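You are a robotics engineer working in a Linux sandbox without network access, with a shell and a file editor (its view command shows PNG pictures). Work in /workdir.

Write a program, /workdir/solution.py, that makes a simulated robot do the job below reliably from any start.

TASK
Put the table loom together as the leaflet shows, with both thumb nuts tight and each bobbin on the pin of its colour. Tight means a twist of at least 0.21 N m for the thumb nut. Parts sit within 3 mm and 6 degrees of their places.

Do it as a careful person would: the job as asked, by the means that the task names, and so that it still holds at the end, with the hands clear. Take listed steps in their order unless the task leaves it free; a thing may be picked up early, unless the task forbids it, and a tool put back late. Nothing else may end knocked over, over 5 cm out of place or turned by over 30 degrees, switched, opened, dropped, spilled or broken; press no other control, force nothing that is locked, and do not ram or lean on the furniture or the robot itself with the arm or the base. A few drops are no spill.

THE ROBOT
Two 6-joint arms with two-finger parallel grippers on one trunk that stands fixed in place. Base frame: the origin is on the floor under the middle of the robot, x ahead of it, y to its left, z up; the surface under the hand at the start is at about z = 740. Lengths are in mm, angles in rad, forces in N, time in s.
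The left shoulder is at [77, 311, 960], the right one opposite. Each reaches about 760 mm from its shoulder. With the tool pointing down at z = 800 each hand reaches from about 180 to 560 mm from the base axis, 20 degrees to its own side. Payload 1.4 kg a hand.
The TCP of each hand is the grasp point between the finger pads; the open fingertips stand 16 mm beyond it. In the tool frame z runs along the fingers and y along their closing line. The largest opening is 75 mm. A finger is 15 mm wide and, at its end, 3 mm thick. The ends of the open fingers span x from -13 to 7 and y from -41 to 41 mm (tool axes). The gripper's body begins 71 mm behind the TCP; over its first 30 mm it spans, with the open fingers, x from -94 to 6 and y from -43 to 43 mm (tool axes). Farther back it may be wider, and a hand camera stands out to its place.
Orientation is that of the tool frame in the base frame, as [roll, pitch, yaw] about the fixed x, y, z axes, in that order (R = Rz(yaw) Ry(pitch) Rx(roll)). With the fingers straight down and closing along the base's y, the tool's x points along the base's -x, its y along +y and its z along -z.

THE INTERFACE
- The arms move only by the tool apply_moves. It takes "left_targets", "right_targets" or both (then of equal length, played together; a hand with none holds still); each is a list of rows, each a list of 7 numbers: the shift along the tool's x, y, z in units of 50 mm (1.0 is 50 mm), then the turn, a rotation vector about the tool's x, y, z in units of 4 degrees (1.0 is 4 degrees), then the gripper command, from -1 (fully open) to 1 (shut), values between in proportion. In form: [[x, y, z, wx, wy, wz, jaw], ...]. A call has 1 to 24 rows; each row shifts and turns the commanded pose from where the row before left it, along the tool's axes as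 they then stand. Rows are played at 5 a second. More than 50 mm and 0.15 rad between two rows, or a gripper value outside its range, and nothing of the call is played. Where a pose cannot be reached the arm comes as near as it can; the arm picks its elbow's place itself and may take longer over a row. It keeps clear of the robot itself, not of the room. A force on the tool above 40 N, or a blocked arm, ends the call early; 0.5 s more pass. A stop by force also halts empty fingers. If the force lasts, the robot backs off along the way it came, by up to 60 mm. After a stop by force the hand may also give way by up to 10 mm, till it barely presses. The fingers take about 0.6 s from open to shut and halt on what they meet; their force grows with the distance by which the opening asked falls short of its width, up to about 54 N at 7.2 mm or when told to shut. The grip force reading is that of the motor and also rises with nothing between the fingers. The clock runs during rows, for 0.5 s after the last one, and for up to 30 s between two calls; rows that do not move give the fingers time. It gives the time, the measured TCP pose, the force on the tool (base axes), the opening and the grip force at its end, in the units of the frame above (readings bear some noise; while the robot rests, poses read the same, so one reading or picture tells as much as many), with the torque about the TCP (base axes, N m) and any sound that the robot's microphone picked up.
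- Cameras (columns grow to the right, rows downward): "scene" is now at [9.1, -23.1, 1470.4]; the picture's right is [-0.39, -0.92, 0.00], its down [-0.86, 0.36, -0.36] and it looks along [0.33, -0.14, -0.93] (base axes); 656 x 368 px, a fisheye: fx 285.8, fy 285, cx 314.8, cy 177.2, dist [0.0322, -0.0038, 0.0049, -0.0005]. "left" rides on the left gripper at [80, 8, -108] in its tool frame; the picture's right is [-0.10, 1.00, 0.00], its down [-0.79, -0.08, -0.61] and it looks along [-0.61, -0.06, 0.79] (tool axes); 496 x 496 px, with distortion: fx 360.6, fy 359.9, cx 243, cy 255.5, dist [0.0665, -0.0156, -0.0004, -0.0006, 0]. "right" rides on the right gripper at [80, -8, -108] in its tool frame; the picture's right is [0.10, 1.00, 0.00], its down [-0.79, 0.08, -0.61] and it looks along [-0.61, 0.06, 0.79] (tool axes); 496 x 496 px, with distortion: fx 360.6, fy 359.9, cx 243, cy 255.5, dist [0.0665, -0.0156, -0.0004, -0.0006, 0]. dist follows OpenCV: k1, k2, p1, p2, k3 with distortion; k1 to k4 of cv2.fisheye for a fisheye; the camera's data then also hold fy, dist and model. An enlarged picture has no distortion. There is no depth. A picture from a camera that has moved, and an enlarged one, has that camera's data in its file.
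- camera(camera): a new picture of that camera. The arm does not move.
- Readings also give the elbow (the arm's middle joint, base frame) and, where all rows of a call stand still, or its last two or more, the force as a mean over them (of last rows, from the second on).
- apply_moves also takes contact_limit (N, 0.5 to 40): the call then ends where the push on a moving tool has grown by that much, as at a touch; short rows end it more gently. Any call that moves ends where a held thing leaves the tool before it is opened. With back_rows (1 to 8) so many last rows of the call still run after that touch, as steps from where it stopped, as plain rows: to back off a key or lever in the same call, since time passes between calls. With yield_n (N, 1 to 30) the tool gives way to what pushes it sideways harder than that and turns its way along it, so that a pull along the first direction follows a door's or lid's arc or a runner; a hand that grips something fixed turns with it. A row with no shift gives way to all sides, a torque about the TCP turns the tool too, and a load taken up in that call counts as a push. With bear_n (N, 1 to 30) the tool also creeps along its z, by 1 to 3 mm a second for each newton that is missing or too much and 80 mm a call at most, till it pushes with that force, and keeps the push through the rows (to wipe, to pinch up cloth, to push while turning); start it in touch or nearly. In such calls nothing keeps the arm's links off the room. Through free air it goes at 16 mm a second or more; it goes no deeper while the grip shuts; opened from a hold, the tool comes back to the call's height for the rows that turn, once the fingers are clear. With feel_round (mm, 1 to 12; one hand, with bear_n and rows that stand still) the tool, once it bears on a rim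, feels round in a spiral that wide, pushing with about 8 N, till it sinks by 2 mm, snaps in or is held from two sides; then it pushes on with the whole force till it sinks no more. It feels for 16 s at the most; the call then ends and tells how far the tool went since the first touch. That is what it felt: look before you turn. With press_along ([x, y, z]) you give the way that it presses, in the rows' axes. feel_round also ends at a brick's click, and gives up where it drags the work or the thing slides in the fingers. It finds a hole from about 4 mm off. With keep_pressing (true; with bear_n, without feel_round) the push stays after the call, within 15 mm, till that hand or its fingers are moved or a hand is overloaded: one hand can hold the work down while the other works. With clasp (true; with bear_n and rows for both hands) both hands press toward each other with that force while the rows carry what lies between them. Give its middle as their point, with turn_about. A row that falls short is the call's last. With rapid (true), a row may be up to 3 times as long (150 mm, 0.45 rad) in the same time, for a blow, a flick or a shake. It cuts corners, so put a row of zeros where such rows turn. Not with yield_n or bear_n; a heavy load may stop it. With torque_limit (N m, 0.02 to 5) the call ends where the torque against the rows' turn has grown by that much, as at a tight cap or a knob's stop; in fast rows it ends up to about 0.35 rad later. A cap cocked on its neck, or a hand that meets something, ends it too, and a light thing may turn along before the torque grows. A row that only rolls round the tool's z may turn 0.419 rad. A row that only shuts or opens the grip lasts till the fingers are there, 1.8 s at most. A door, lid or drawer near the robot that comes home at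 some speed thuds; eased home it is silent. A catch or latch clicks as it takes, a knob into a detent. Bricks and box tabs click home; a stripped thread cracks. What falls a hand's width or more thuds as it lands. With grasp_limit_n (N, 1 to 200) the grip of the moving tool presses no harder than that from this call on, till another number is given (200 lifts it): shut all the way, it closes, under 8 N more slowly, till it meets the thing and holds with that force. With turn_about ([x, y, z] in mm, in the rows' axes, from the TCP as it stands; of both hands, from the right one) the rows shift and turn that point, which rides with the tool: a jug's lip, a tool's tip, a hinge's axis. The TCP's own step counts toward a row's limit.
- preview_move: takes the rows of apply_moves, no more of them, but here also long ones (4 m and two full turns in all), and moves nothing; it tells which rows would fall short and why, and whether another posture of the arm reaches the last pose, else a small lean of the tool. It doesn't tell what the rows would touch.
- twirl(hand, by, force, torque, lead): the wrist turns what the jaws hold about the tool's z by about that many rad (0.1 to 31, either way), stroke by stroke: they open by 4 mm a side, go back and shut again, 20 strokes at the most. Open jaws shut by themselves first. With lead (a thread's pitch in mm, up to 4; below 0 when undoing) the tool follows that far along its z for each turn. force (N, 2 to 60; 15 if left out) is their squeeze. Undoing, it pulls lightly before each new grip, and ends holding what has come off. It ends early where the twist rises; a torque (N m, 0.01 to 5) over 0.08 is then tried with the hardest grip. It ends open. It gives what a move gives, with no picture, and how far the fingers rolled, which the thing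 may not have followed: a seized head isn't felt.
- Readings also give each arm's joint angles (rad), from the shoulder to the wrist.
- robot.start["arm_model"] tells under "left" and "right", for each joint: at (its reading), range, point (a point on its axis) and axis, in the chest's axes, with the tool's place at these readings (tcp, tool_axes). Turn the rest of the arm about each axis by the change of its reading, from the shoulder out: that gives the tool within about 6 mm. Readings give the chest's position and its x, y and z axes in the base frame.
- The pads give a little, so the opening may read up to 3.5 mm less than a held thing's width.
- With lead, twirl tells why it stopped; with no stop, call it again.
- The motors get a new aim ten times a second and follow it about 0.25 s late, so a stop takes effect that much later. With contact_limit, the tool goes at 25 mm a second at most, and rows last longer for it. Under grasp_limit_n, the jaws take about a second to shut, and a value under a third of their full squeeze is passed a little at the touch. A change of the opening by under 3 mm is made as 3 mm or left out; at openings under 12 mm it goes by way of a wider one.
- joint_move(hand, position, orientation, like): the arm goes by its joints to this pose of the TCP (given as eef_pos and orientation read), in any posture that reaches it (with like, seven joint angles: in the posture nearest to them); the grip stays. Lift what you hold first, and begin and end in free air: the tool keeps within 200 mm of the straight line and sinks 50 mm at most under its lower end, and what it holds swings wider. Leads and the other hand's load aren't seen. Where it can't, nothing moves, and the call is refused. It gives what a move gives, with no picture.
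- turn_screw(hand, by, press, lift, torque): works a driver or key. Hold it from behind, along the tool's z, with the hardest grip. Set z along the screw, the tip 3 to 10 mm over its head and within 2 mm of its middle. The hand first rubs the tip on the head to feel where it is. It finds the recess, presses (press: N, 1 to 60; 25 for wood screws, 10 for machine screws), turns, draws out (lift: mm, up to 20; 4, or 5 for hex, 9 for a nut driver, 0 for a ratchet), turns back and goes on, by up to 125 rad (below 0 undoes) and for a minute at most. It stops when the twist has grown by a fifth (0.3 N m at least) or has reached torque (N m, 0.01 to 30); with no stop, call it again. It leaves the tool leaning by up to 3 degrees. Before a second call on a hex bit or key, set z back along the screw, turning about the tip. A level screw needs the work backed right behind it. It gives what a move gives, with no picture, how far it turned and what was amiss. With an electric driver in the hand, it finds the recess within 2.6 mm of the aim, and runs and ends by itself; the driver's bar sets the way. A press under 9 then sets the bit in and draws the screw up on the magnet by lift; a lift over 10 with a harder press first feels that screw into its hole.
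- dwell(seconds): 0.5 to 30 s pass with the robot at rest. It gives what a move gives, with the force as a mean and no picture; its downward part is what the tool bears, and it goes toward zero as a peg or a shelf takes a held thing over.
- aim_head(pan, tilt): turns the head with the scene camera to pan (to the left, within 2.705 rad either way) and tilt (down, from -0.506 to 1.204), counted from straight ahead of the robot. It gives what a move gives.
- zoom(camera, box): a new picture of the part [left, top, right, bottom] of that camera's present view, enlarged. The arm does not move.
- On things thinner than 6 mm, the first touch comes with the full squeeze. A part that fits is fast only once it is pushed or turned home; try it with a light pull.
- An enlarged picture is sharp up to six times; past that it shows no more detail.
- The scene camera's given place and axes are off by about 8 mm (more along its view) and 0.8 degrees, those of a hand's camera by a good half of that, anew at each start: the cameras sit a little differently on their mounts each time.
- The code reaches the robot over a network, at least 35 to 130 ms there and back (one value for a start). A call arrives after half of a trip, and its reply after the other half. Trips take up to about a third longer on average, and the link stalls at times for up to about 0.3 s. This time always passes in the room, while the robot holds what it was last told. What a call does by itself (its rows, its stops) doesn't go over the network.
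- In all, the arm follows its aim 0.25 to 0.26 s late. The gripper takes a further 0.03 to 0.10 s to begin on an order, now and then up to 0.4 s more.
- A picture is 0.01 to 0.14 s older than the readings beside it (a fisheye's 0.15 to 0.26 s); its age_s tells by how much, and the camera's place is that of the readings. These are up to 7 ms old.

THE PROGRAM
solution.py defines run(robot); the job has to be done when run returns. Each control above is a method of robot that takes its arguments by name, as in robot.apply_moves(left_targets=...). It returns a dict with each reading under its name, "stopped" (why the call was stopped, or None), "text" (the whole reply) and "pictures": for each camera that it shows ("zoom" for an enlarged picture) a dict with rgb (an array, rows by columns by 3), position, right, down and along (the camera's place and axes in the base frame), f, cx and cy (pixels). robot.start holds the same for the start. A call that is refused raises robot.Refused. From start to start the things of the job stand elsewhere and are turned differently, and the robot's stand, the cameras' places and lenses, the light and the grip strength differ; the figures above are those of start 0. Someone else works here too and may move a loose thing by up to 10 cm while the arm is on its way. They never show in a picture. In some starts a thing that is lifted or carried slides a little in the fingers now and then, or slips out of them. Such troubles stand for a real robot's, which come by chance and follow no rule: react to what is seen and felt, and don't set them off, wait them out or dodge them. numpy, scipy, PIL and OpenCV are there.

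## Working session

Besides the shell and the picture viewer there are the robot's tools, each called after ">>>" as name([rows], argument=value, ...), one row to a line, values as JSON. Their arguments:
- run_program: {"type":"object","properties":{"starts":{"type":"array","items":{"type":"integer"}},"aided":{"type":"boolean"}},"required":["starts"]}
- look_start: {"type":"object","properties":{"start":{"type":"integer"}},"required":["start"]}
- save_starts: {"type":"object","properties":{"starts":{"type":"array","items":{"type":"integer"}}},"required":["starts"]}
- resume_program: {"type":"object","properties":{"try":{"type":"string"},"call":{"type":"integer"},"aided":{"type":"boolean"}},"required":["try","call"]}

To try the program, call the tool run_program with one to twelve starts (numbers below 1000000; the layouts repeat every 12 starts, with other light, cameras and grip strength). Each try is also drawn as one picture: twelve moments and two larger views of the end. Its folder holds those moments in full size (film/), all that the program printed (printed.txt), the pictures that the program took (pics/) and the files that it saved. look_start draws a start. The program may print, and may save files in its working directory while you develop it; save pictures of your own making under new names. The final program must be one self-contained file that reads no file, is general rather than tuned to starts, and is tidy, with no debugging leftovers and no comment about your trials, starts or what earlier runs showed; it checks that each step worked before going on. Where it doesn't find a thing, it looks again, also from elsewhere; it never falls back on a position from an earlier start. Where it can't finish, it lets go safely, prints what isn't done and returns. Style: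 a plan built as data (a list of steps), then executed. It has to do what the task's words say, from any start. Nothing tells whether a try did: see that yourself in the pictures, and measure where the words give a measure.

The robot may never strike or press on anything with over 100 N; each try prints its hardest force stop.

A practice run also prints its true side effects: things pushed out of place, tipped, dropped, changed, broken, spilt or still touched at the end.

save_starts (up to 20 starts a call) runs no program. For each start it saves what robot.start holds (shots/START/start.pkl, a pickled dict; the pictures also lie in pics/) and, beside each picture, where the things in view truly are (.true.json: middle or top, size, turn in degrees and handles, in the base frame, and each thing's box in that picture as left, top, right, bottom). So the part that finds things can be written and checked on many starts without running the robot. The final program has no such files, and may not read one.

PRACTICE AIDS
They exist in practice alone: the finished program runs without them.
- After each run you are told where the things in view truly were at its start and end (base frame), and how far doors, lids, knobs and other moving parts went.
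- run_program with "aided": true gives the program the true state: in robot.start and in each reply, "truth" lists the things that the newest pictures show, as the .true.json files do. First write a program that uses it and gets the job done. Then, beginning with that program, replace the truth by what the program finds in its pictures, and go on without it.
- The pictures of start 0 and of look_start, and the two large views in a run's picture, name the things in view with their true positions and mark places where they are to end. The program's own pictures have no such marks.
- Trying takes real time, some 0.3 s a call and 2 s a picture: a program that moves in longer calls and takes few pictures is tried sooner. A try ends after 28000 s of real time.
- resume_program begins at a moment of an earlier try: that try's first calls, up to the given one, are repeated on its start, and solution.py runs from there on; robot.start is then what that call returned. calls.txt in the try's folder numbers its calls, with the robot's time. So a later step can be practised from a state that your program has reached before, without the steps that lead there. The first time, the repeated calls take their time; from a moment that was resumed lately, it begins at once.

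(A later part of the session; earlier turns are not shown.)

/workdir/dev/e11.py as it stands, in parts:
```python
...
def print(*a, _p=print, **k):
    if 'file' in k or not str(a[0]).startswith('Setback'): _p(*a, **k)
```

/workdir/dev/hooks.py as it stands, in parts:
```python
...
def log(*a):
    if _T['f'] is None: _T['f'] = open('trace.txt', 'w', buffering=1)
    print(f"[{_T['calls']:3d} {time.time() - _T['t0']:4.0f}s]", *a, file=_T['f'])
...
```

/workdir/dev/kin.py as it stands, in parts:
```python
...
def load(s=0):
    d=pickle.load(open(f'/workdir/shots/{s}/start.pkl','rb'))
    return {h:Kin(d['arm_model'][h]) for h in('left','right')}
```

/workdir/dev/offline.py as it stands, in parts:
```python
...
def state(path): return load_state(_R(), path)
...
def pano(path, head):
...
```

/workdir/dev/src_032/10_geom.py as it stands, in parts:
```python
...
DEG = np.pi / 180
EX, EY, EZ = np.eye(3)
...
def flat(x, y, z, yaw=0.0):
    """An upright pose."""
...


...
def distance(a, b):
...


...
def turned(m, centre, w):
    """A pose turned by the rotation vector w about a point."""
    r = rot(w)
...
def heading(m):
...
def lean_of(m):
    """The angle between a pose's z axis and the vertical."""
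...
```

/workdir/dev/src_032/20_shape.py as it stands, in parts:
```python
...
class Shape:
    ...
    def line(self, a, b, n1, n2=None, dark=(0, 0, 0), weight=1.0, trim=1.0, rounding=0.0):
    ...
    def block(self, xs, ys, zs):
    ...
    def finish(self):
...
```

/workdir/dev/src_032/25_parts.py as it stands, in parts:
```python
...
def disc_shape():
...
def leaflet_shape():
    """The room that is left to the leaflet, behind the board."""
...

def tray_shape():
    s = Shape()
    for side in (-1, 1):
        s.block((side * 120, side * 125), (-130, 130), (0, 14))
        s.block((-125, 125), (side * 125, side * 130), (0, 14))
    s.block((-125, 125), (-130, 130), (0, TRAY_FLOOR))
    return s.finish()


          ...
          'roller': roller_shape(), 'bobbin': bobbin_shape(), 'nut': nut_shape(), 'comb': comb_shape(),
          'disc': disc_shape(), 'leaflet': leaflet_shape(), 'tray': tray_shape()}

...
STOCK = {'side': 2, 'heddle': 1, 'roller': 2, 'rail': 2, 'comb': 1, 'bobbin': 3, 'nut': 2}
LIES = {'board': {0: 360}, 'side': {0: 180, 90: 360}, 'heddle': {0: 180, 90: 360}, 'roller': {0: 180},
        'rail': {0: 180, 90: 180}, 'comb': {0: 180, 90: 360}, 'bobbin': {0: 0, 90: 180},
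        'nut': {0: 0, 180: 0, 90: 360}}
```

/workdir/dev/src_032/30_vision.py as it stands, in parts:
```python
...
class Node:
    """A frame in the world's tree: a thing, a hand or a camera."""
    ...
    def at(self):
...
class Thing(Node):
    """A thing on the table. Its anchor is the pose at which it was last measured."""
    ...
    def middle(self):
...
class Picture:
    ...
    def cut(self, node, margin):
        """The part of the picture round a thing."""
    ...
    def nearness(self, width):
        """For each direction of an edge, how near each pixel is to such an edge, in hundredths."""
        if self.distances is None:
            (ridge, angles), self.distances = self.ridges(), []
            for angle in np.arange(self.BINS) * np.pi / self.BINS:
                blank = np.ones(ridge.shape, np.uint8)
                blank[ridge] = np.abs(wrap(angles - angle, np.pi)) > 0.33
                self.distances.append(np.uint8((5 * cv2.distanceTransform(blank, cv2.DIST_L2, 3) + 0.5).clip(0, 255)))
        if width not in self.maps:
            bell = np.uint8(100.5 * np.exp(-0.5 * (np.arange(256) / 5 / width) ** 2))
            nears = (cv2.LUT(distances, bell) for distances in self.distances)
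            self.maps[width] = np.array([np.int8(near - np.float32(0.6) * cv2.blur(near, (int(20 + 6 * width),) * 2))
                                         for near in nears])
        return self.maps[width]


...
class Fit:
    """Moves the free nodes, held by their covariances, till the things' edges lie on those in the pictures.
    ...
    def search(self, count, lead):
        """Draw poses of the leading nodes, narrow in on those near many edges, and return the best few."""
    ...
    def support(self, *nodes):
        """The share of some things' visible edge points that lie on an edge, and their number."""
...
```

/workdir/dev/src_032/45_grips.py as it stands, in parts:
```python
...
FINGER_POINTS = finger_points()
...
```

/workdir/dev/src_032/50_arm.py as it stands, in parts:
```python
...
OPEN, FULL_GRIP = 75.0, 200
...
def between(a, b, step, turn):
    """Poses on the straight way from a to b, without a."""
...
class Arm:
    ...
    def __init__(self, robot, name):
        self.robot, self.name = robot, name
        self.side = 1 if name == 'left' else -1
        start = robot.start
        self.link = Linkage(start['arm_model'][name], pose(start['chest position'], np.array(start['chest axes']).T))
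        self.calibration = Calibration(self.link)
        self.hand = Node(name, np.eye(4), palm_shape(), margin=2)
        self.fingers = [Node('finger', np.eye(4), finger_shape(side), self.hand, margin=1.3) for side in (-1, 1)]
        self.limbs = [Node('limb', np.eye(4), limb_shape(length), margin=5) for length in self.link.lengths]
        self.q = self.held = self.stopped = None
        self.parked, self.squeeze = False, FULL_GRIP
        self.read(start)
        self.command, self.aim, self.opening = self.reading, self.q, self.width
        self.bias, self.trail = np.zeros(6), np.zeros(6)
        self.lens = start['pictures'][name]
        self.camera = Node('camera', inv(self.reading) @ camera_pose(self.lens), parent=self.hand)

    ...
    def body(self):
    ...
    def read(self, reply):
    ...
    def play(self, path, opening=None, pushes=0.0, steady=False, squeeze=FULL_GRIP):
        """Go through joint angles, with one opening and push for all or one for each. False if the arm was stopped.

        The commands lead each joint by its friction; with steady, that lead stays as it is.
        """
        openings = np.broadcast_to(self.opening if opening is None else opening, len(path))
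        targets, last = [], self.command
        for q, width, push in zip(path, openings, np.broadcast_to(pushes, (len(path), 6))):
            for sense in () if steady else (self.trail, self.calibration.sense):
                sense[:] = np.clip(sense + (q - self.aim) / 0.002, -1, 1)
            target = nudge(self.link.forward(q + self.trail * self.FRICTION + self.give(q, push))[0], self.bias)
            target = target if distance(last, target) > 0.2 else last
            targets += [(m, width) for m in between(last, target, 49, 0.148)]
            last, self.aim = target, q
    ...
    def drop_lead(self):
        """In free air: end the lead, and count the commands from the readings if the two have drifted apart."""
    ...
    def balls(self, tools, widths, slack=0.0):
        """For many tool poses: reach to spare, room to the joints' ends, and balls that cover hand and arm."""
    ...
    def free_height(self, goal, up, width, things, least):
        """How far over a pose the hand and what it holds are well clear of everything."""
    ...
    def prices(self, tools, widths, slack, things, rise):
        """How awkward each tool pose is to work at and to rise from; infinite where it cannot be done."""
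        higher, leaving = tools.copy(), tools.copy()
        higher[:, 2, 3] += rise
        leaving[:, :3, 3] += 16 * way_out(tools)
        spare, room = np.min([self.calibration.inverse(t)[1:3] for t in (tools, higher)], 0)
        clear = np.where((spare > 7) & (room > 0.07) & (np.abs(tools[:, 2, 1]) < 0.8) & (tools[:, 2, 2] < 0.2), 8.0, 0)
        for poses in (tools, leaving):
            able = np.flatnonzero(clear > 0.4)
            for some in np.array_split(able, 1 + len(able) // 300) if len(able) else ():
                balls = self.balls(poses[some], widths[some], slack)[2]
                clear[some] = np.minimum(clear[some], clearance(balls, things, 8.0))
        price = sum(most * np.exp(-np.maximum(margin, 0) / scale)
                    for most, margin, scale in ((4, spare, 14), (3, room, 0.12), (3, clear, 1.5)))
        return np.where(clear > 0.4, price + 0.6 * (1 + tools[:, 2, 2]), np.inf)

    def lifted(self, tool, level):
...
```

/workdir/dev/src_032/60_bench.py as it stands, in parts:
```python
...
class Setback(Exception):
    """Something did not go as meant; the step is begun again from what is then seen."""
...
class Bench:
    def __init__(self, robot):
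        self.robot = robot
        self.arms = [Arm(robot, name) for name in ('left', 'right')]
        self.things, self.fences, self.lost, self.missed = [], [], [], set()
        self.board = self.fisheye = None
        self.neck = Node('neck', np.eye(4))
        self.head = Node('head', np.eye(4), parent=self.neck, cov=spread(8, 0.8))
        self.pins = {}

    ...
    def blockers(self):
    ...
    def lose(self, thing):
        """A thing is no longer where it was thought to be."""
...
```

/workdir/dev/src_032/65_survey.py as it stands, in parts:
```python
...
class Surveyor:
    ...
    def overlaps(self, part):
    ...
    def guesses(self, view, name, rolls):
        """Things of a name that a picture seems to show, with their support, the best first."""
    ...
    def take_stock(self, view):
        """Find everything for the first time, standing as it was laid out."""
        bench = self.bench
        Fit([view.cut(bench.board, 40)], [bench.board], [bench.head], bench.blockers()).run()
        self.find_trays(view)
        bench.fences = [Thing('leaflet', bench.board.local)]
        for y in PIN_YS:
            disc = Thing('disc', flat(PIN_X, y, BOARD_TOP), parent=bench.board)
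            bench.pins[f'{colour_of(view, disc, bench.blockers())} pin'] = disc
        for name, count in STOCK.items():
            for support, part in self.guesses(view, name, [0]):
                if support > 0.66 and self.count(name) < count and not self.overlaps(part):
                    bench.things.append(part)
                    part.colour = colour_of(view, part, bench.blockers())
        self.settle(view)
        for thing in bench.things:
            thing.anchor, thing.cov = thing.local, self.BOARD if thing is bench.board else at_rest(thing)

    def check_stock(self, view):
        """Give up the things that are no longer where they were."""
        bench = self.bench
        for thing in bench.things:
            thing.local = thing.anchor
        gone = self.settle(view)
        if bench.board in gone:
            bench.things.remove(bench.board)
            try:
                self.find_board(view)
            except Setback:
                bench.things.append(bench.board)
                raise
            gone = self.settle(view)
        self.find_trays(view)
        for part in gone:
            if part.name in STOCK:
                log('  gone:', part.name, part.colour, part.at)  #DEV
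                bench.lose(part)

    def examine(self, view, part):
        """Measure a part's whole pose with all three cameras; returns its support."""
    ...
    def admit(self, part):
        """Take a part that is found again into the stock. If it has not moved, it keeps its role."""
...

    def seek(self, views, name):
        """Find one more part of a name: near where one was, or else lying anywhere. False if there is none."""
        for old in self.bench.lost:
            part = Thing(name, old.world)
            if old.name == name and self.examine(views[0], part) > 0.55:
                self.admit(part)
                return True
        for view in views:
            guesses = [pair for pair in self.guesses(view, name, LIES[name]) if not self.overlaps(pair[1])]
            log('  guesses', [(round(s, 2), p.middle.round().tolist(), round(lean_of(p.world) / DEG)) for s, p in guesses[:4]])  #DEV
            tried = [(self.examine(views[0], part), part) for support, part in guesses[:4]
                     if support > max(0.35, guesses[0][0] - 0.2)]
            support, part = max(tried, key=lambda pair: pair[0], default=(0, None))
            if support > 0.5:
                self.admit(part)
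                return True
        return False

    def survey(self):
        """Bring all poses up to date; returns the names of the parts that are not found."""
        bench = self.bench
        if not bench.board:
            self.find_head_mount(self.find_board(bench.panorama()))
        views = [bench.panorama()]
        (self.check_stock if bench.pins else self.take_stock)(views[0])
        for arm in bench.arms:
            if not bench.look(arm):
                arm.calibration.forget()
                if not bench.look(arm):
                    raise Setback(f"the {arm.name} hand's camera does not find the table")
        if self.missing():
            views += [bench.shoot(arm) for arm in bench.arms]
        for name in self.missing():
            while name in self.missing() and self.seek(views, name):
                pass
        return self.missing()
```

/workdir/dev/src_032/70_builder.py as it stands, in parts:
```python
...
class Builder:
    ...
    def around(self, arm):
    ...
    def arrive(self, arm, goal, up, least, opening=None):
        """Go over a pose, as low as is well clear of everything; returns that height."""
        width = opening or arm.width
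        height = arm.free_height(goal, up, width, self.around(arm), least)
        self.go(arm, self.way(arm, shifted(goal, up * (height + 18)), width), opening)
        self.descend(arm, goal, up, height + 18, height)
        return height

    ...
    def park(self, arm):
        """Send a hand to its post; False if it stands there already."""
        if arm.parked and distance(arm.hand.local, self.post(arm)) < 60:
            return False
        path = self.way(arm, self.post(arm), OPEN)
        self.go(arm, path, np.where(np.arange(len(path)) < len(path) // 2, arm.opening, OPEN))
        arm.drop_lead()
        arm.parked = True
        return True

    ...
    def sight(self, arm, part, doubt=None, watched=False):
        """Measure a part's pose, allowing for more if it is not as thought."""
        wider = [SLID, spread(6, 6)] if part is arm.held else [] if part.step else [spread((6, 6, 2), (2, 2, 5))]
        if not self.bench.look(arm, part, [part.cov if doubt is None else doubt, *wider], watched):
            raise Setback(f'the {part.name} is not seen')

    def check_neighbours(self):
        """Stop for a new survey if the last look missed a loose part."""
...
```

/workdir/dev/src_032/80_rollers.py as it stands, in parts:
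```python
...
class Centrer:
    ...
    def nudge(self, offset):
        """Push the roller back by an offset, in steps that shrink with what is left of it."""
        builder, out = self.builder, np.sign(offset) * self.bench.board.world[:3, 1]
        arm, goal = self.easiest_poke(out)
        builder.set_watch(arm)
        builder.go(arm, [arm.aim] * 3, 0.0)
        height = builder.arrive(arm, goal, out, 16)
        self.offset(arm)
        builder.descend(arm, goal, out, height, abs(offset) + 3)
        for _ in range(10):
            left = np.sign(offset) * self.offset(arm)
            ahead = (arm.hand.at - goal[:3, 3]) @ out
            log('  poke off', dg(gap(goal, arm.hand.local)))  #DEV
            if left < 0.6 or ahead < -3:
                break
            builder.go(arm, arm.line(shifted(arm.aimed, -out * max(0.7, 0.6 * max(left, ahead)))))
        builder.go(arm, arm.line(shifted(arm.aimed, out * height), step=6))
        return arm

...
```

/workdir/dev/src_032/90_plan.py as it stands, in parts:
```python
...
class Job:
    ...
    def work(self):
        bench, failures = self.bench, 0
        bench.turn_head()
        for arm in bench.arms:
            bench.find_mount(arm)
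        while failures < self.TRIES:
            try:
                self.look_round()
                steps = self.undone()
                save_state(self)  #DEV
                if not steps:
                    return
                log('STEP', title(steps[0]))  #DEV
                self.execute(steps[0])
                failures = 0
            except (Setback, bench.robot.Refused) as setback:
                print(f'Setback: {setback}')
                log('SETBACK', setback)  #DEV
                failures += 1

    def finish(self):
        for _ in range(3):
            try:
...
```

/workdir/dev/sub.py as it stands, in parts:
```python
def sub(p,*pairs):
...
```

```bash
cd /workdir && head -12 runs/033_start65/trace.txt | cut -c1-700; cat > /tmp/pv.py <<'EOF'
exec(open('/workdir/dev/offline.py').read())
import re, collections
d=pickle.load(open('/workdir/runs/033_start65/preview.pkl','rb'))
c=collections.Counter()
for name,T,q,text,path in d['out']:
    c[tuple(sorted(set(re.findall(r'[a-z][a-z\' ]{12,}',text))))]+=1
for k,v in c.most_common(12): print(v,k)
EOF
python3 /tmp/pv.py | cut -c1-500
```

```text
[  1    0s] left [219.  205.2 841. ] every row is in reach
[  2    0s] left [ 184.9 -105.2  975.1] every row is in reach
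[  3    1s] left [140.7  51.9 887.8] left hand would fall short: row 8 (row 8: the arm would meet the robot's body; short by 11.0 mm and 0.052 rad; no clear posture reaches the last pose from here; it does with the tool turned by [0.07, -0.244, 0.052] rad about the base axes)
[451  105s] right [ 355.8 -132.7  750.6] every row is in reach
[452  105s] right [217.4 -96.3 877.9] every row is in reach
[453  105s] right [286.5 116.8 804.9] every row is in reach
[900  210s] end; robot time 206 cpu 5 clock None
651 ('every row is in reach',)
93 ('no clear posture reaches the last pose from here', 'right hand would fall short', "the arm would meet the robot's body")
75 ('left hand would fall short', 'no clear posture reaches the last pose from here', "the arm would meet the robot's body")
44 ('it does with the tool turned by ', 'left hand would fall short', 'no clear posture reaches the last pose from here', 'rad about the base axes', "the arm would meet the robot's body")
31 ('it does with the tool turned by ', 'no clear posture reaches the last pose from here', 'rad about the base axes', 'right hand would fall short', "the arm would meet the robot's body")
4 ('it does with the tool turned by ', 'no clear posture reaches the last pose from here', 'rad about the base axes', 'right hand would fall short', 'the arm would meet the other arm')
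1 ('it does with the tool turned by ', 'left hand would fall short', 'no clear posture reaches the last pose from here', 'rad about the base axes', 'the arm would meet the other arm')
1 ('another posture of the arm reaches the last pose', 'right hand would fall short', "the arm would meet the robot's body")
```

```bash
cd /workdir && cat > /tmp/pv.py <<'EOF'
exec(open('/workdir/dev/offline.py').read())
import re, collections
from scipy.optimize import minimize
d=pickle.load(open('/workdir/runs/033_start65/preview.pkl','rb'))
job=state(sorted(glob.glob('/workdir/runs/032_start65/state_*.pkl'))[0]); b=job.bench
for a in b.arms: a.calibration.state[:]=0
rows=[]
for name,T,q,text,path in d['out']:
    if 'other arm' in text: continue
    arm=b.arms[name=='right']
    bad = bool(re.search(r'row 8',text)) or 'no clear posture' in text
    if not bad and 'fall short' in text: continue
    bs=arm.balls(T[None],37.5)[2][0].copy(); bs[:,1]*=arm.side
    rows.append((bad,bs,text,T,arm))
bad=np.array([r[0] for r in rows]); B=np.array([r[1] for r in rows]); print(B.shape,bad.sum())
nF=2*len(FINGER_POINTS); print(nF)
def dist(p,B):
    x0,hy,zl,zh,r=p
    d=np.stack([B[...,0]-x0,np.abs(B[...,1])-hy,np.maximum(zl-B[...,2],B[...,2]-zh)],-1)
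    return np.linalg.norm(np.maximum(d,0),axis=-1)+np.minimum(d.max(-1),0)-B[...,3]-r
def loss(p):
    m=dist(p,B).min(1); s=np.where(bad,-1,1)*m
    return np.log1p(np.exp(-s/5)).sum()
for p0 in ([100,100,700,1100,40],[60,60,700,1000,80],[140,140,700,1100,10]):
    r=minimize(loss,p0,method='Nelder-Mead',options=dict(maxiter=1500)); m=dist(r.x,B).min(1)
    print(r.x.round(),round(r.fun),'errors',((m>0)&bad).sum(),((m<0)&~bad).sum(),'worst bad',np.sort(m[bad])[-8:].round(),'worst good',np.sort(m[~bad])[:8].round())
D=dist(r.x,B); 
for i in np.argsort(-np.where(bad,m,-1e9))[:10]: print(round(m[i]),D[i].argmin()-nF,B[i][D[i].argmin()].round(),rows[i][3][:3,3].round(),re.findall(r'short by [\d.]+ mm',rows[i][2])[-1])
EOF
python3 /tmp/pv.py | cut -c1-300; sed -n 112,126p runs/032_start65/trace.txt | cut -c1-260
```

```text
(894, 348, 4) 243
300
[192. 451. 654. 907. -34.] 192 errors 24 27 worst bad [ 30.  32.  35.  36.  42.  51.  83. 103.] worst good [-28. -23. -20. -16. -15. -13. -12. -12.]
[   133.   1888. -20748.    843.     33.] 187 errors 22 25 worst bad [ 28.  29.  33.  51.  54.  59.  80. 103.] worst good [-32. -26. -24. -18. -16. -14. -11.  -8.]
[156. 329. 332. 868.   5.] 191 errors 25 24 worst bad [ 30.  32.  36.  49.  51.  55.  83. 103.] worst good [-29. -23. -20. -15. -13. -12. -12. -12.]
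103 -299 [165.  88. 976.   0.] [ 165.   92. 1003.] short by 7.0 mm
83 -145 [142. 272. 956.   0.] [133. 253. 974.] short by 17.0 mm
55 -137 [206. 235. 900.   0.] [210. 227. 924.] short by 10.0 mm
51 -145 [157. 234. 924.   0.] [ 148. -251.  943.] short by 14.0 mm
49 -127 [197. 298. 903.   0.] [ 204. -316.  916.] short by 8.0 mm
36 -150 [161. 312. 909.   0.] [ 143. -304.  925.] short by 25.0 mm
32 -39 [101. 320. 905.   0.] [201. 270. 937.] short by 5.0 mm
30 -145 [146. 243. 903.   0.] [146. 222. 920.] short by 23.0 mm
24 -296 [161. 249. 897.   0.] [ 147. -259.  916.] short by 32.0 mm
20 25 [162. 252. 908.  15.] [132. 170. 926.] short by 36.0 mm
[163  703s]   p044 look right hand [-0.1  0.5 -0.2  0.   0.   0. ] rest [ 0.9 83. ] roller [-0.1 -0.   0.1  0.  -0.3  0. ] [ 0.9 89. ] grades 0.90 0.83
[166  719s]     lag [ 1.1  0.6  2.7  0.  -0.2  0.1] bias [-0.9 -0.1 -0.8 -0.1  0.1 -0.2] trail [ 1.  1.  1. -1.  1.  1.]
[169  726s]   p045 look right hand [ 0.9 -1.6  0.6 -0.1  0.  -0.1] rest [   0.9 1310.4] roller [-0.6 -0.2  0.4 -0.  -0.2  0.2] [  0.9 234. ] grades 0.81 0.86
[170  731s]     lag [-0.4  0.6 -0.8  0.2  0.2  0.3] bias [ 0.2  0.5  1.9 -0.  -0.1 -0.1] trail [ 1.  1.  1. -1.  1.  1.]
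[173  736s]   p046 look right hand [-0.1  0.   0.   0.   0.  -0. ] rest [   0.9 1302.3] roller [ 0.3 -0.1  0.1 -0.   0.3  0.1] [  0.9 229. ] grades 0.81 0.82
[173  736s]   over seat, off [-0.3 -0.9  1.   0.   0.2 -0.3] truth-est [-0.7  0.5  0.7] tilt 12
[174  739s]   pressed, off [-1.1 -2.3 -1.8 -0.4  0.3 -0. ] F [-0.5  0.2  0.3]
[177  747s]   p047 look right hand [-0.   0.1  0.1  0.   0.  -0. ] rest [   0.9 1276.9] roller [ 0.1 -0.  -0.6  0.  -0.3 -0. ] [  0.9 223. ] grades 0.81 0.84
[177  747s]   seen, off [-1.3 -2.3 -1.1 -0.5  0.1 -0.1] truth-est [-0.7  0.9  0.8] tilt 12
[182  764s]   p048 look right hand [ 0.6  0.3  0.2  0.  -0.   0. ] rest [   0.9 1199.5] roller [-3.5 -5.3 -0.5 -0.1 -0.1 -0.1] [  0.9 281. ] grades 0.81 0.88
[182  764s]   released, off [-3.5 -5.3 -0.5 -0.1 -0.1 -0.1] truth-est [-0.6 -0.1  0.2] tilt 3
[182  767s]   direct 2.9
[182  767s]   leg 2.9 right pick [246. 140. 765.] lean 8 az 59 tiltY -8 spare 81 room 0.67 put [ 663. -211.  825.] lean 40 az 0 tiltY 40 spare 80 room 0.42 grip [92.  0. 10.]
[184  778s]   STOPPED right: right hand out of reach, approached as far as the arm can: row 7 (row 7: the arm would meet the robot's body; short by 7.0 mm and 0.0 rad) F [-0.2  0.1 -0.7]
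[184  778s] SETBACK right hand out of reach, approached as far as the arm can: row 7 (row 7: the arm would meet the robot's body; short by 7.0 mm and 0.0 rad)
```

```bash
cd /workdir && cat >> /tmp/pv.py <<'EOF'
import matplotlib; matplotlib.use('Agg'); import matplotlib.pyplot as plt
fig,ax=plt.subplots(2,2,figsize=(15,12))
H=B[:,:-5]
i=(H[...,0]-H[...,3]).argmin(1); P=H[np.arange(len(H)),i]; X=P[:,0]-P[:,3]
for a,k in ((ax[0,0],1),(ax[0,1],2)):
    a.scatter(P[~bad,k],X[~bad],c='g',s=8); a.scatter(P[bad,k],X[bad],c='r',s=12); a.grid()
A=B[:,-5:]
lo=np.array([r[3][2,3]<830 for r in rows])
for a,k in ((ax[1,0],1),(ax[1,1],2)):
    a.scatter(P[~bad&lo,k],X[~bad&lo],c='g',s=8); a.scatter(P[bad&lo,k],X[bad&lo],c='r',s=12); a.grid()
plt.tight_layout(); plt.savefig('/tmp/pv.png',dpi=70)
EOF
python3 /tmp/pv.py > /dev/null
```

```text
Traceback (most recent call last):
  File "/tmp/pv.py", line 29, in <module>
    import matplotlib; matplotlib.use('Agg'); import matplotlib.pyplot as plt
    ^^^^^^^^^^^^^^^^^
ModuleNotFoundError: No module named 'matplotlib'
```

View /tmp/pv.png

```text
The path /tmp/pv.png does not exist. Please provide a valid path.
```

```bash
cd /workdir && python3 - <<'EOF'
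s=open('/tmp/pv.py').read(); s=s[:s.index('def dist(')]
s+='''
H=B[:,:-5]
i=(H[...,0]-H[...,3]).argmin(1); P=H[np.arange(len(H)),i]; X=P[:,0]-P[:,3]
lo=np.array([r[3][2,3]<830 for r in rows])
im=np.full((1000,1400,3),255,np.uint8)
for row,sel in enumerate((np.ones(len(X),bool),lo)):
  for col,(k,a0) in enumerate(((1,-330),(2,640))):
    ox,oy=col*700,row*500
    for v in range(-50,300,50): cv2.line(im,(ox,oy+450-int((v+50)*1.3)),(ox+690,oy+450-int((v+50)*1.3)),(220,220,220)); cv2.putText(im,str(v),(ox,oy+450-int((v+50)*1.3)),0,.4,(0,0,0))
    for v in range(-300 if k==1 else 700,400 if k==1 else 1300,100): cv2.line(im,(ox+v-a0,oy),(ox+v-a0,oy+450),(220,220,220)); cv2.putText(im,str(v),(ox+v-a0,oy+470),0,.4,(0,0,0))
    for p,x,bd in zip(P[sel],X[sel],bad[sel]): cv2.circle(im,(int(ox+p[k]-a0),int(oy+450-(x+50)*1.3)),3,(0,0,255) if bd else (0,160,0),-1)
cv2.imwrite('/tmp/pv.png',im)
'''
open('/tmp/pv2.py','w').write(s)
EOF
python3 /tmp/pv2.py
```

```text
(894, 348, 4) 243
300
```

View /tmp/pv.png

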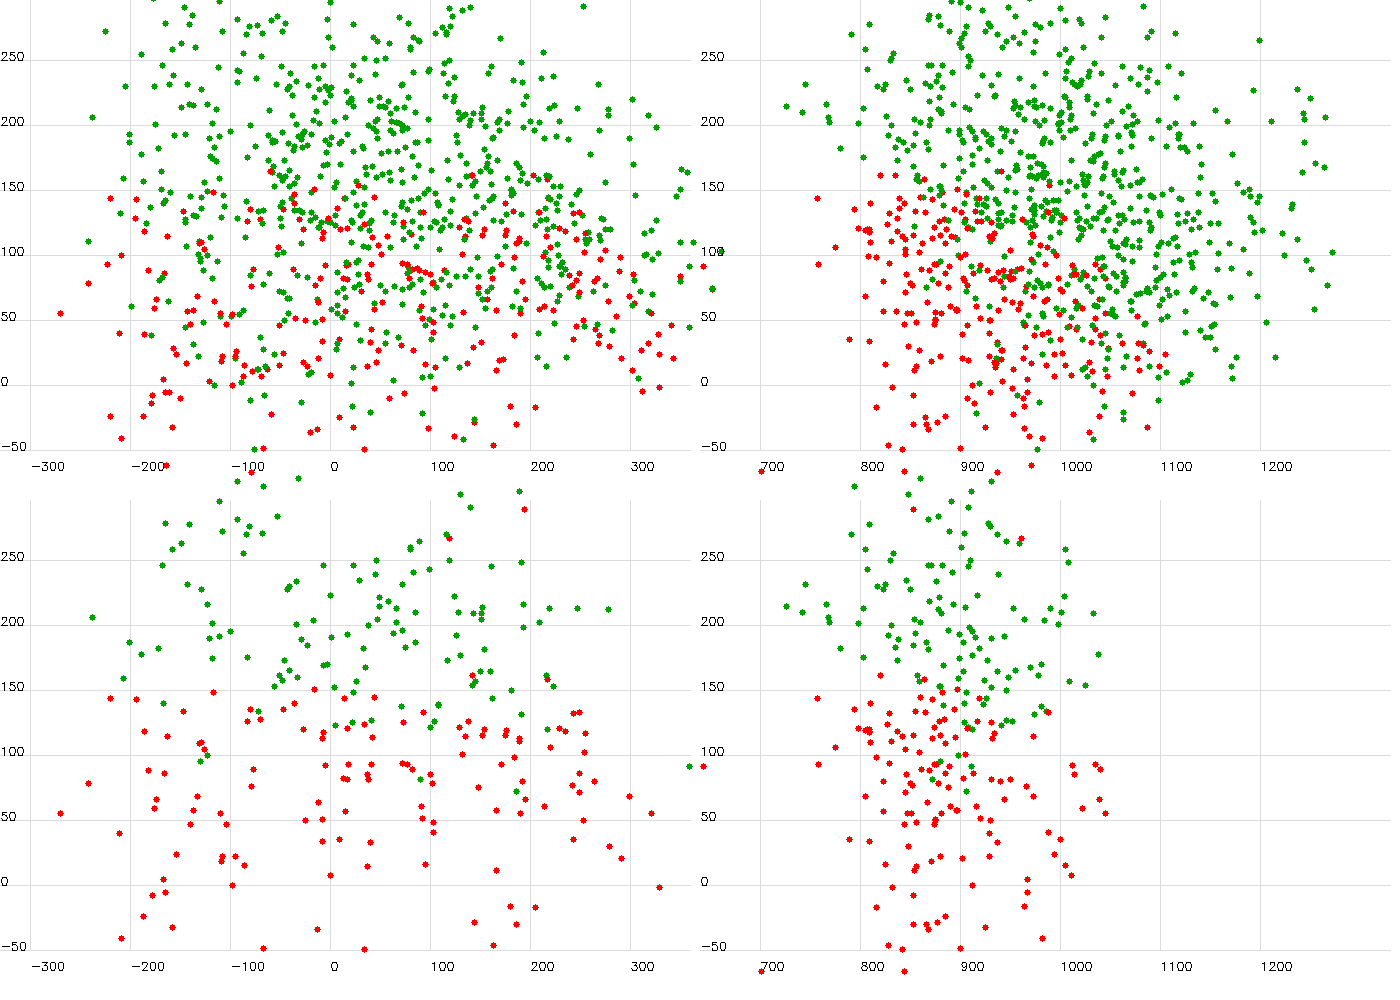

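```bash
cd /workdir && cat >> /tmp/pv2.py <<'EOF'
for x0,zh in ((165,930),(172,940),(180,950)):
    s=Shape(); s.block((-200,x0),(-400,400),(600,zh)); s.finish(); t=Node('t',np.eye(4),s)
    m=np.array([ (s.distance(b_[:,:3])-b_[:,3]).min() for b_ in B])
    print(x0,zh,'missed bad',(bad&(m>0.4)).sum(),'low',(bad&lo&(m>0.4)).sum(),'good rejected',(~bad&(m<0.4)).sum())
for i in np.flatnonzero(bad&(m>0.4)): print(rows[i][3][:3,3].round(),round(m[i]),re.findall(r'row \\d',rows[i][2])[:3])
EOF
python3 /tmp/pv2.py; grep -n "comb\|SETBACK" runs/032_start71/trace.txt | cut -c1-250 | tail -32; ls runs/032_start71 | head -60 | tr '\n' ' '
```

```text
(894, 348, 4) 243
300
165 930 missed bad 6 low 0 good rejected 140
172 940 missed bad 2 low 0 good rejected 174
180 950 missed bad 2 low 0 good rejected 217
[ 165.   92. 1003.] 26 []
[133. 253. 974.] 6 []
637:[818 3121s]   p203 look right hand [ 0.1  0.1 -0.1  0.   0.   0. ] rest [  0.4 111.9] bobbin [-0.2  0.  -0.4  0.  -0.1 -0. ] [ 1.  80.5] grades 0.31 0.92 !comb 0.36/112
638:[818 3122s]   p204 look right hand [ 0.1  0.1 -0.1  0.   0.   0. ] rest [  0.4 112.6] bobbin [-0.1  0.  -0.6  0.  -0.1 -0. ] [ 1.  81.5] grades 0.31 0.92 !comb 0.37/113
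639:[818 3122s]   p205 look right hand [ 0.1  0.1 -0.1  0.   0.   0. ] rest [  0.4 111.9] bobbin [-0.1  0.1 -0.6 -0.  -0.1 -0. ] [ 1.  81.5] grades 0.31 0.89 !comb 0.36/112
642:[823 3138s]   p207 look right hand [-0.5 -0.2 -0.3 -0.1  0.1  0.1] rest [   0.8 1722.3] bobbin [ 0.6  0.  -0.5 -0.   0.2  0. ] [  0.9 125. ] grades 0.70 0.90 !comb 0.24/48 !nut 0.35/16
644:[827 3149s]   p208 look right hand [ 0.4 -0.3  0.7 -0.   0.   0. ] rest [   0.9 1571.1] bobbin [-0.   0.  -0.1 -0.  -0.2  0. ] [  1. 123.] grades 0.71 0.93 !comb 0.26/36
647:[831 3164s]   p209 look right hand [-0.3  0.4  0.1 -0.  -0.   0. ] rest [   0.8 1116.6] bobbin [-0.2  0.  -0.1 -0.1 -0.3  0.1] [  0.9 122.5] grades 0.80 0.88 !comb 0.27/14
649:[836 3176s]   p210 look right hand [ 0.   0.  -0.2  0.   0.   0.1] rest [   0.9 1572.2] bobbin [-0.3 -0.2 -0.  -0.1 -0.1 -0. ] [  0.9 271.5] grades 0.72 0.86 !comb 0.27/14
656:[847 3203s] STEP fit the comb
662:[850 3211s]   p214 look right hand [ 0.1 -0.   0.4  0.1 -0.1 -0. ] rest [  0.8 145.2] comb [-0.3 -1.5  0.  -0.   0.   0.3] [  0.4 140. ] grades 0.69 0.31
663:[850 3212s]   p215 look right hand [ 0.1 -0.2  0.5  0.1 -0.1 -0. ] rest [  0.8 141.9] comb [-1.5 -2.   0.4 -0.2  0.6 -1.8] [  0.5 141. ] grades 0.71 0.31
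664:[850 3212s]   p216 look right hand [-0.2  0.   0.2  0.1 -0.3 -0.1] rest [  0.8 143.8] comb [-0.5 -1.4 -0.  -0.  -0.   0.2] [  0.5 140. ] grades 0.71 0.35
665:[850 3212s] SETBACK the comb is not seen
671:[861 3235s] STEP fit the comb
677:[864 3242s]   p220 look right hand [-0.2  0.1 -0.2  0.  -0.   0. ] rest [  0.8 148.1] comb [ 0.4 -1.4  0.   0.   0.  -0.1] [  0.5 140. ] grades 0.70 0.36
678:[864 3242s]   p221 look right hand [-0.1 -0.1 -0.1  0.  -0.   0. ] rest [  0.8 145. ] comb [-0.6 -2.1  0.6 -0.2  0.4  1.6] [  0.5 141. ] grades 0.68 0.31
679:[864 3242s]   p222 look right hand [-0.4  0.2 -0.8  0.1 -0.1 -0. ] rest [  0.8 145.7] comb [-0.5 -1.5  0.  -0.   0.  -0.2] [  0.5 141. ] grades 0.69 0.34
680:[864 3242s] SETBACK the comb is not seen
686:[875 3262s] STEP fit the comb
692:[878 3269s]   p226 look right hand [-0.1 -0.2 -0.1 -0.  -0.  -0. ] rest [  0.8 144.2] comb [ 0.5 -1.1  0.   0.   0.   0.2] [  0.5 138. ] grades 0.71 0.38
693:[878 3269s]   p227 look right hand [ 0.  -0.2 -0.  -0.  -0.  -0. ] rest [  0.8 144.2] comb [-0.9 -1.9  0.5 -0.4  0.6 -2.3] [  0.5 142. ] grades 0.71 0.32
694:[878 3269s]   p228 look right hand [-0.5 -0.3 -0.5  0.  -0.2 -0.1] rest [  0.8 146. ] comb [-0.5 -1.4 -0.  -0.  -0.   0.4] [  0.5 140. ] grades 0.73 0.34
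695:[878 3269s] SETBACK the comb is not seen
701:[889 3291s] STEP fit the comb
707:[892 3299s]   p232 look right hand [-0.2 -0.1 -0.3  0.  -0.  -0. ] rest [  0.8 144.7] comb [ 0.6 -1.1  0.   0.   0.   0. ] [  0.5 139. ] grades 0.70 0.33 !roller 0.38/17
708:[892 3300s]   p233 look right hand [-0.1 -0.2 -0.1 -0.  -0.   0. ] rest [  0.8 145.5] comb [-0.5 -1.8  0.6 -0.3  0.4  0.3] [  0.5 141. ] grades 0.70 0.29
709:[892 3300s]   p234 look right hand [-0.4 -0.2 -0.9  0.1 -0.1 -0. ] rest [  0.8 144.6] comb [-0.4 -1.4  0.  -0.   0.   0. ] [  0.5 140. ] grades 0.69 0.31
710:[892 3300s] SETBACK the comb is not seen
716:[903 3319s] STEP fit the comb
722:[906 3328s]   p238 look right hand [-0.2  0.1 -0.4 -0.  -0.   0. ] rest [  0.8 145.2] comb [ 0.2 -1.4  0.   0.   0.  -0.2] [  0.5 141. ] grades 0.72 0.34
723:[906 3329s]   p239 look right hand [-0.2 -0.  -0.3 -0.   0.   0. ] rest [  0.8 146. ] comb [-0.8 -2.   0.6 -0.2  0.4 -1.3] [  0.4 141. ] grades 0.72 0.26
724:[906 3329s]   p240 look right hand [-0.6  0.2 -0.8  0.  -0.1  0. ] rest [  0.8 143.6] comb [-0.5 -1.4  0.   0.   0.  -0.1] [  0.5 140. ] grades 0.69 0.36
725:[906 3329s] SETBACK the comb is not seen
calls.txt film film.png looks.pkl ov pano_108.jpg pano_108.pkl pano_14.jpg pano_14.pkl pano_153.jpg pano_153.pkl pano_194.jpg pano_194.pkl pano_271.jpg pano_271.pkl pano_30.jpg pano_30.pkl pano_312.jpg pano_312.pkl pano_353.jpg pano_353.pkl pano_394.jpg pano_394.pkl pano_431.jpg pano_431.pkl pano_577.jpg pano_577.pkl pano_60.jpg pano_60.pkl pano_618.jpg pano_618.pkl pano_734.jpg pano_734.pkl pano_771.jpg pano_771.pkl pano_808.jpg pano_808.pkl pano_845.jpg pano_845.pkl pano_859.jpg pano_859.pkl pano_873.jpg pano_873.pkl pano_887.jpg pano_887.pkl pano_901.jpg pano_901.pkl pics printed.txt solution.py state_110.pkl state_155.pkl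 state_196.pkl state_273.pkl state_314.pkl state_32.pkl state_355.pkl state_396.pkl state_433.pkl state_579.pkl 
```

```bash
cd /workdir && cat > /tmp/cb.py <<'EOF'
exec(open('/workdir/dev/offline.py').read())
run='032_start71'
job=state(f'/workdir/runs/{run}/state_32.pkl'); b=job.bench
view=pano(f'/workdir/runs/{run}/pano_30.jpg', b.head)
comb=[t for t in b.things if t.name=='comb'][0]; print(comb.at, heading(comb.world)/DEG)
d=pickle.load(open(f'/workdir/runs/{run}/pano_30.pkl','rb')); 
b.things.remove(comb)
for s,t in job.surveyor.guesses(view,'comb',[0]): print(round(s,2),t.at.round(),round(heading(t.world)/DEG))
ims=[]
for yaw in range(0,180,15):
    t=Thing('comb',flat(*comb.at,yaw*DEG),Surveyor.FOUND); c=view.cut(t,40); fit=Fit([c],[t],[t],b.blockers()).run(count=2); print(yaw,np.round(fit.support(t),2),t.at.round(1),round(heading(t.world)/DEG))
cv2.imwrite('/tmp/c.png',cv2.resize(view.cut(comb,70).rgb[...,::-1],None,fx=3,fy=3,interpolation=cv2.INTER_CUBIC))
EOF
python3 /tmp/cb.py; grep -n "survey" runs/032_start71/trace.txt | cut -c1-220 | head -3
```

```text
[ 497.75 -418.85  743.62] 135.71918018630575
0.69 [ 497. -419.  744.] 0
0.58 [739.  69. 740.] 91
0.54 [ 498. -419.  744.] 74
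0.53 [576.  74. 743.] 1
0.49 [ 497. -419.  744.] 37
0.45 [555.  37. 740.] 0
0.38 [509.  37. 740.] 0
0.35 [502.  39. 740.] 1
0 [  0.71 108.  ] [ 497.4 -419.   743.6] 0
15 [  0.46 112.  ] [ 497.1 -419.3  743.6] 15
30 [  0.58 115.  ] [ 497.5 -419.   743.6] 29
45 [  0.5 105. ] [ 497.3 -419.6  743.6] 45
60 [  0.5 116. ] [ 497.  -419.3  743.6] 61
75 [  0.54 115.  ] [ 498.  -418.8  743.6] 74
90 [  0.53 111.  ] [ 497.4 -418.9  743.6] 91
105 [  0.5 108. ] [ 497.9 -418.8  743.6] 105
120 [  0.58 104.  ] [ 497.6 -418.8  743.6] 120
135 [ 0.73 77.  ] [ 497.8 -418.8  743.6] 136
150 [ 0.63 98.  ] [ 497.  -419.3  743.6] 148
165 [  0.62 106.  ] [ 497.7 -418.8  743.6] 166
8:[ 30  150s]   p005 survey boa 0.94 sid 0.84 sid 0.74 hed 0.75 rol 0.94 rol 0.91 rai 0.97 rai 0.90 com 0.71 bob 0.91 bob 0.82 bob 0.82 nut 0.98 nut 0.98 head [-0.2  0.2  0.3  0.   0.  -0. ]
37:[ 60  283s]   p017 survey boa 0.94 sid 0.73 hed 0.72 rol 0.95 rol 0.90 rai 0.99 rai 0.92 com 0.63 bob 0.88 bob 0.83 bob 0.86 nut 0.94 nut 0.98 head [ 0.3  0.3  0.4  0.  -0.   0. ]
73:[108  466s]   p031 survey boa 0.91 sid 0.85 hed 0.74 rol 0.95 rol 0.92 rai 0.99 rai 0.91 com 0.71 bob 0.89 bob 0.87 bob 0.85 nut 0.96 nut 0.98 sid 0.89 head [ 0.3  0.2  0.1  0.  -0.   0. ]
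```

View /tmp/c.png

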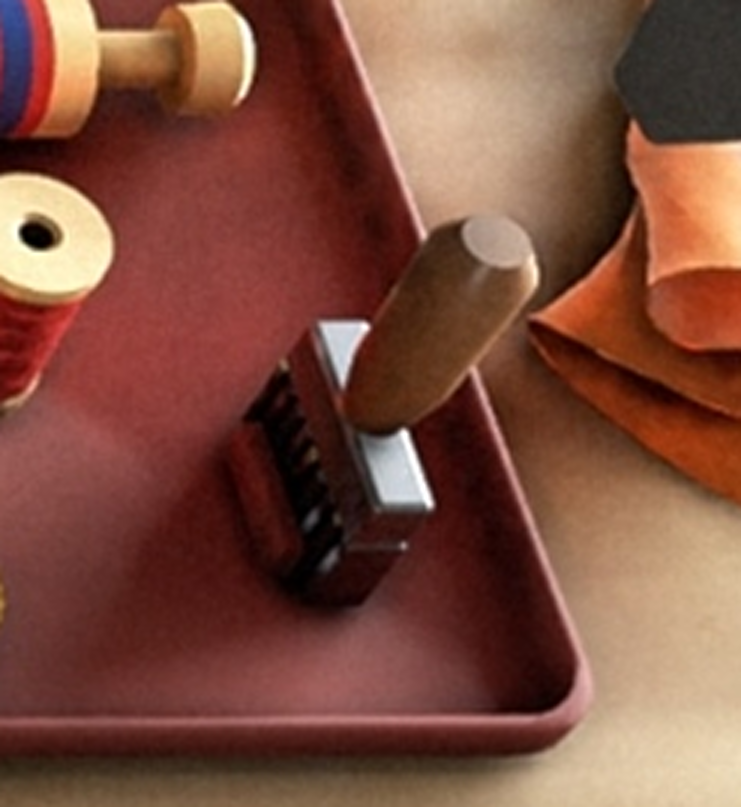

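```bash
cd /workdir && cat > /tmp/ed1.py <<'EOF'
import sys; sys.path.insert(0,'/workdir/dev')
from sub import *
sub('src/25_parts.py',
('''def tray_shape():''','''def trunk_shape():
    """The room that is left to the robot's own body."""
    s = Shape()
    s.block((-200, 172), (-400, 400), (600, 940))
    return s.finish()


def tray_shape():'''),
("""'disc': disc_shape(), 'leaflet': leaflet_shape(), 'tray': tray_shape()}""","""'disc': disc_shape(), 'leaflet': leaflet_shape(), 'trunk': trunk_shape(), 'tray': tray_shape()}"""))
sub('src/30_vision.py',
("np.uint8((5 * cv2.distanceTransform(blank, cv2.DIST_L2, 3) + 0.5).clip(0, 255))","np.uint8(5 * cv2.distanceTransform(blank, cv2.DIST_L2, 3).clip(0, 51) + 0.5)"))
sub('src/50_arm.py',
("openings = np.broadcast_to(self.opening if opening is None else opening, len(path))","openings = np.broadcast_to(self.opening if opening is None else opening, len(path)).clip(0, OPEN)"),
("""        self.q = self.held = self.stopped = None
        self.parked, self.squeeze = False, FULL_GRIP
""","""        self.q = self.held = self.stopped = self.goal = None
        self.parked, self.squeeze = False, FULL_GRIP
        self.failures = []      # the goals at which the present step has gone wrong
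"""),
("""        return np.where(clear > 0.4, price + 0.6 * (1 + tools[:, 2, 2]), np.inf)
""","""        misses = (((tools - goal)[:, :3] * (2.5, 2.5, 2.5, 0.025)) ** 2 for goal in self.failures)
        repeats = np.maximum(sum(np.exp(-miss.sum((1, 2))) for miss in misses) - 1, 0)
        return np.where(clear > 0.4, price + 0.6 * (1 + tools[:, 2, 2]) + 4 * repeats, np.inf)
"""))
sub('src/60_bench.py',
("""        self.things, self.fences, self.lost, self.missed = [], [], [], set()
""","""        self.things, self.fences, self.lost = [], [Thing('trunk', np.eye(4))], []
        self.missed, self.doubted = set(), set()
"""))
sub('src/65_survey.py',
("bench.fences = [Thing('leaflet', bench.board.local)]","bench.fences.append(Thing('leaflet', bench.board.local))"),
("""        for part in gone:
            if part.name in STOCK:
                log('  gone:', part.name, part.colour, part.at)  #DEV
                bench.lose(part)
""","""        for part in bench.things[:]:
            if part.name in STOCK and (part in gone or part in bench.doubted):
                log('  gone:', part.name, part.colour, part.at)  #DEV
                bench.lose(part)
        bench.doubted.clear()
"""))
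between('src/65_survey.py','    def seek(self','    def survey(self','''    def admit_best(self, view, parts, least):
        """Admit the one of some guesses that all cameras bear out best. False if none has enough support."""
        support, part = max(((self.examine(view, part), part) for part in parts),
                            key=lambda pair: pair[0], default=(0, None))
        if support > least:
            self.admit(part)
        return support > least

    def seek(self, views, name):
        """Find one more part of a name: where one was, turned or not, or else lying anywhere. False if there is none."""
        for old in [old for old in self.bench.lost if old.name == name]:
            yaws = range(0, 1 if old.step else max(1, LIES[name][0]), 45)
            if self.admit_best(views[0], [Thing(name, turned(old.world, old.middle, EZ * a * DEG)) for a in yaws], 0.55):
                return True
        for view in views:
            guesses = [pair for pair in self.guesses(view, name, LIES[name]) if not self.overlaps(pair[1])]
            log('  guesses', [(round(s, 2), p.middle.round().tolist(), round(lean_of(p.world) / DEG)) for s, p in guesses[:4]])  #DEV
            likely = [part for support, part in guesses[:4] if support > max(0.35, guesses[0][0] - 0.2)]
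            if self.admit_best(views[0], likely, 0.5):
                return True
        return False

''')
sub('src/70_builder.py',
("""        width = opening or arm.width
        height = arm.free_height(goal, up, width, self.around(arm), least)
""","""        arm.goal, width = goal, opening or arm.width
        height = arm.free_height(goal, up, width, self.around(arm), least)
"""),
("""        arm.drop_lead()
        arm.parked = True
""","""        arm.drop_lead()
        arm.parked, arm.goal = True, None
"""),
("""            raise Setback(f'the {part.name} is not seen')

    def check_neighbours""","""            if not part.step:
                self.bench.doubted.add(part)
            raise Setback(f'the {part.name} is not seen')

    def check_neighbours"""))
sub('src/80_rollers.py',("left < 0.6","left < 0.9"))
sub('src/90_plan.py',
("""                failures = 0
            except""","""                failures = 0
                for arm in bench.arms:
                    arm.failures.clear()
            except"""),
("""                failures += 1
""","""                failures += 1
                for arm in bench.arms:
                    arm.failures += [] if arm.goal is None else [arm.goal]
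"""))
EOF
python3 /tmp/ed1.py; cat /tmp/ht.py; python3 /tmp/ht.py heddle 032_start64 032_start66 | cut -c1-600; grep -n "STEP\|saved" runs/032_start6[46]/trace.txt | cut -c1-120 | tail -75 | grep -A1 -B1 "bobbin" | head -20
```

```text
import sys,pickle,numpy as np,glob,re
def looks(run):
    with open(run+'/looks.pkl','rb') as f:
        while True:
            try: yield pickle.load(f)
            except EOFError: return
for R in sys.argv[2:]:
  for run in sorted(glob.glob(f'/workdir/runs/{R}_start*')):
    steps=[(int(re.match(r'\[\s*(\d+)',l)[1]),l.split('STEP')[1].strip()) for l in open(run+'/trace.txt') if 'STEP' in l]
    out=[];last=0
    for d in looks(run):
        for t in d['truth'] or []:
            if sys.argv[1] in t['name'] and any(n['name']==sys.argv[1] and n['step'] for n in d['nodes']):
                if t['tilt']!=last:
                    st=[s for c,s in steps if c<=d['calls']][-1]; last=t['tilt']
                    out.append(f"{d['calls']}{''.join(w[0] for w in st.split() if w!='the')}:{t['tilt']}@{t['centre'][0]:.0f},{t['centre'][1]:.0f}")
    if out: print(run[-2:],' '.join(out))
runs/032_start64/trace.txt:518:[671 2761s] saved state 671
runs/032_start64/trace.txt:519:[671 2761s] STEP fit the yellow bobbin
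runs/032_start64/trace.txt:545:[708 2864s] saved state 708
runs/032_start64/trace.txt:546:[708 2864s] STEP fit the blue bobbin
runs/032_start64/trace.txt:572:[745 2986s] saved state 745
runs/032_start64/trace.txt:573:[745 2986s] STEP fit the red bobbin
runs/032_start64/trace.txt:601:[782 3095s] saved state 782
--
runs/032_start66/trace.txt:496:[655 2432s] saved state 655
runs/032_start66/trace.txt:497:[655 2432s] STEP fit the yellow bobbin
runs/032_start66/trace.txt:526:[696 2542s] saved state 696
runs/032_start66/trace.txt:527:[696 2542s] STEP fit the blue bobbin
runs/032_start66/trace.txt:556:[737 2658s] saved state 737
runs/032_start66/trace.txt:557:[737 2658s] STEP fit the red bobbin
runs/032_start66/trace.txt:583:[774 2779s] saved state 774
```

```bash
cd /workdir && grep -h "examine" runs/0{29,31,32}_start*/trace.txt | sed -E 's/.*examine ([a-z]+) ([0-9.]+)\/([0-9]+) .*overlap ([A-Za-z]+) ?(.*)/\1 \2 \3 \4 \5/' | python3 -c "
import sys,re,collections,numpy as np
d=collections.defaultdict(list)
for l in sys.stdin:
    w=l.split(); m=re.search(r'\[(.*)\]',l)
    e=np.linalg.norm([float(x) for x in m[1].split()]) if m else -1
    if w[3]=='True': continue
    s=float(w[1])*int(w[2])/(int(w[2])+6)
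    d[w[0],'?' if e<0 else 'right' if e<4 else 'wrong'].append(round(s,2))
for k in sorted(d): print(k,sorted(d[k]))
"; python3 /tmp/ht.py heddle 032 | cut -c1-420
```

```text
('bobbin', 'right') [0.71, 0.74, 0.76, 0.77, 0.79, 0.81, 0.88, 0.93]
('bobbin', 'wrong') [0.39, 0.48]
('comb', 'right') [0.62, 0.68, 0.72, 0.75, 0.79, 0.81, 0.81, 0.82]
('comb', 'wrong') [0.21, 0.29, 0.44, 0.52]
('heddle', 'right') [0.65, 0.65, 0.72, 0.73, 0.74]
('heddle', 'wrong') [0.29, 0.29, 0.45]
('nut', 'right') [0.64, 0.84, 0.85, 0.85, 0.86, 0.87, 0.87, 0.88, 0.88, 0.89, 0.9, 0.91, 0.91, 0.93, 0.93, 0.95]
('nut', 'wrong') [0.32, 0.36, 0.36, 0.38, 0.38, 0.41, 0.41, 0.45, 0.46, 0.76, 0.81]
('rail', 'right') [0.71, 0.73, 0.81]
('rail', 'wrong') [0.28, 0.53, 0.54, 0.56, 0.6]
('roller', 'right') [0.71, 0.85, 0.86, 0.87]
('side', 'right') [0.49, 0.59, 0.67, 0.79]
('side', 'wrong') [0.32, 0.34, 0.39, 0.51, 0.52, 0.71]
60 550tln:4@606,-70 552tln:3@607,-70 558tln:0@609,-70 579tln:2@608,-71 586tln:0@610,-70
61 537tln:2@612,-70 544tln:0@610,-70
63 593tln:4@606,30 606tln:0@610,30
64 521fln:1@609,-120 526fln:0@610,-120 640tln:1@611,-120 652tln:0@610,-120 666tln:3@612,-120 692fyb:0@610,-120
66 393trn:4@613,30 400trn:0@609,30 571tln:4@606,29 584tln:0@610,29 654tln:4@613,30 680fyb:3@612,30 685fyb:0@610,30
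67 564tln:4@607,-70 566tln:0@610,-70
68 558tln:4@606,-70 565tln:0@609,-70 628tln:1@610,-70 635tln:0@609,-70 657tln:3@612,-70 670tln:0@609,-69
69 577tln:4@606,30 584tln:0@610,30 592tln:4@606,30 594tln:0@610,30 605tln:3@613,30 612tln:0@610,30
70 464trn:3@613,-20 474trn:0@610,-20 650tln:4@607,-21 663tln:0@611,-21
71 719tln:2@612,-70 735tln:0@610,-70
```

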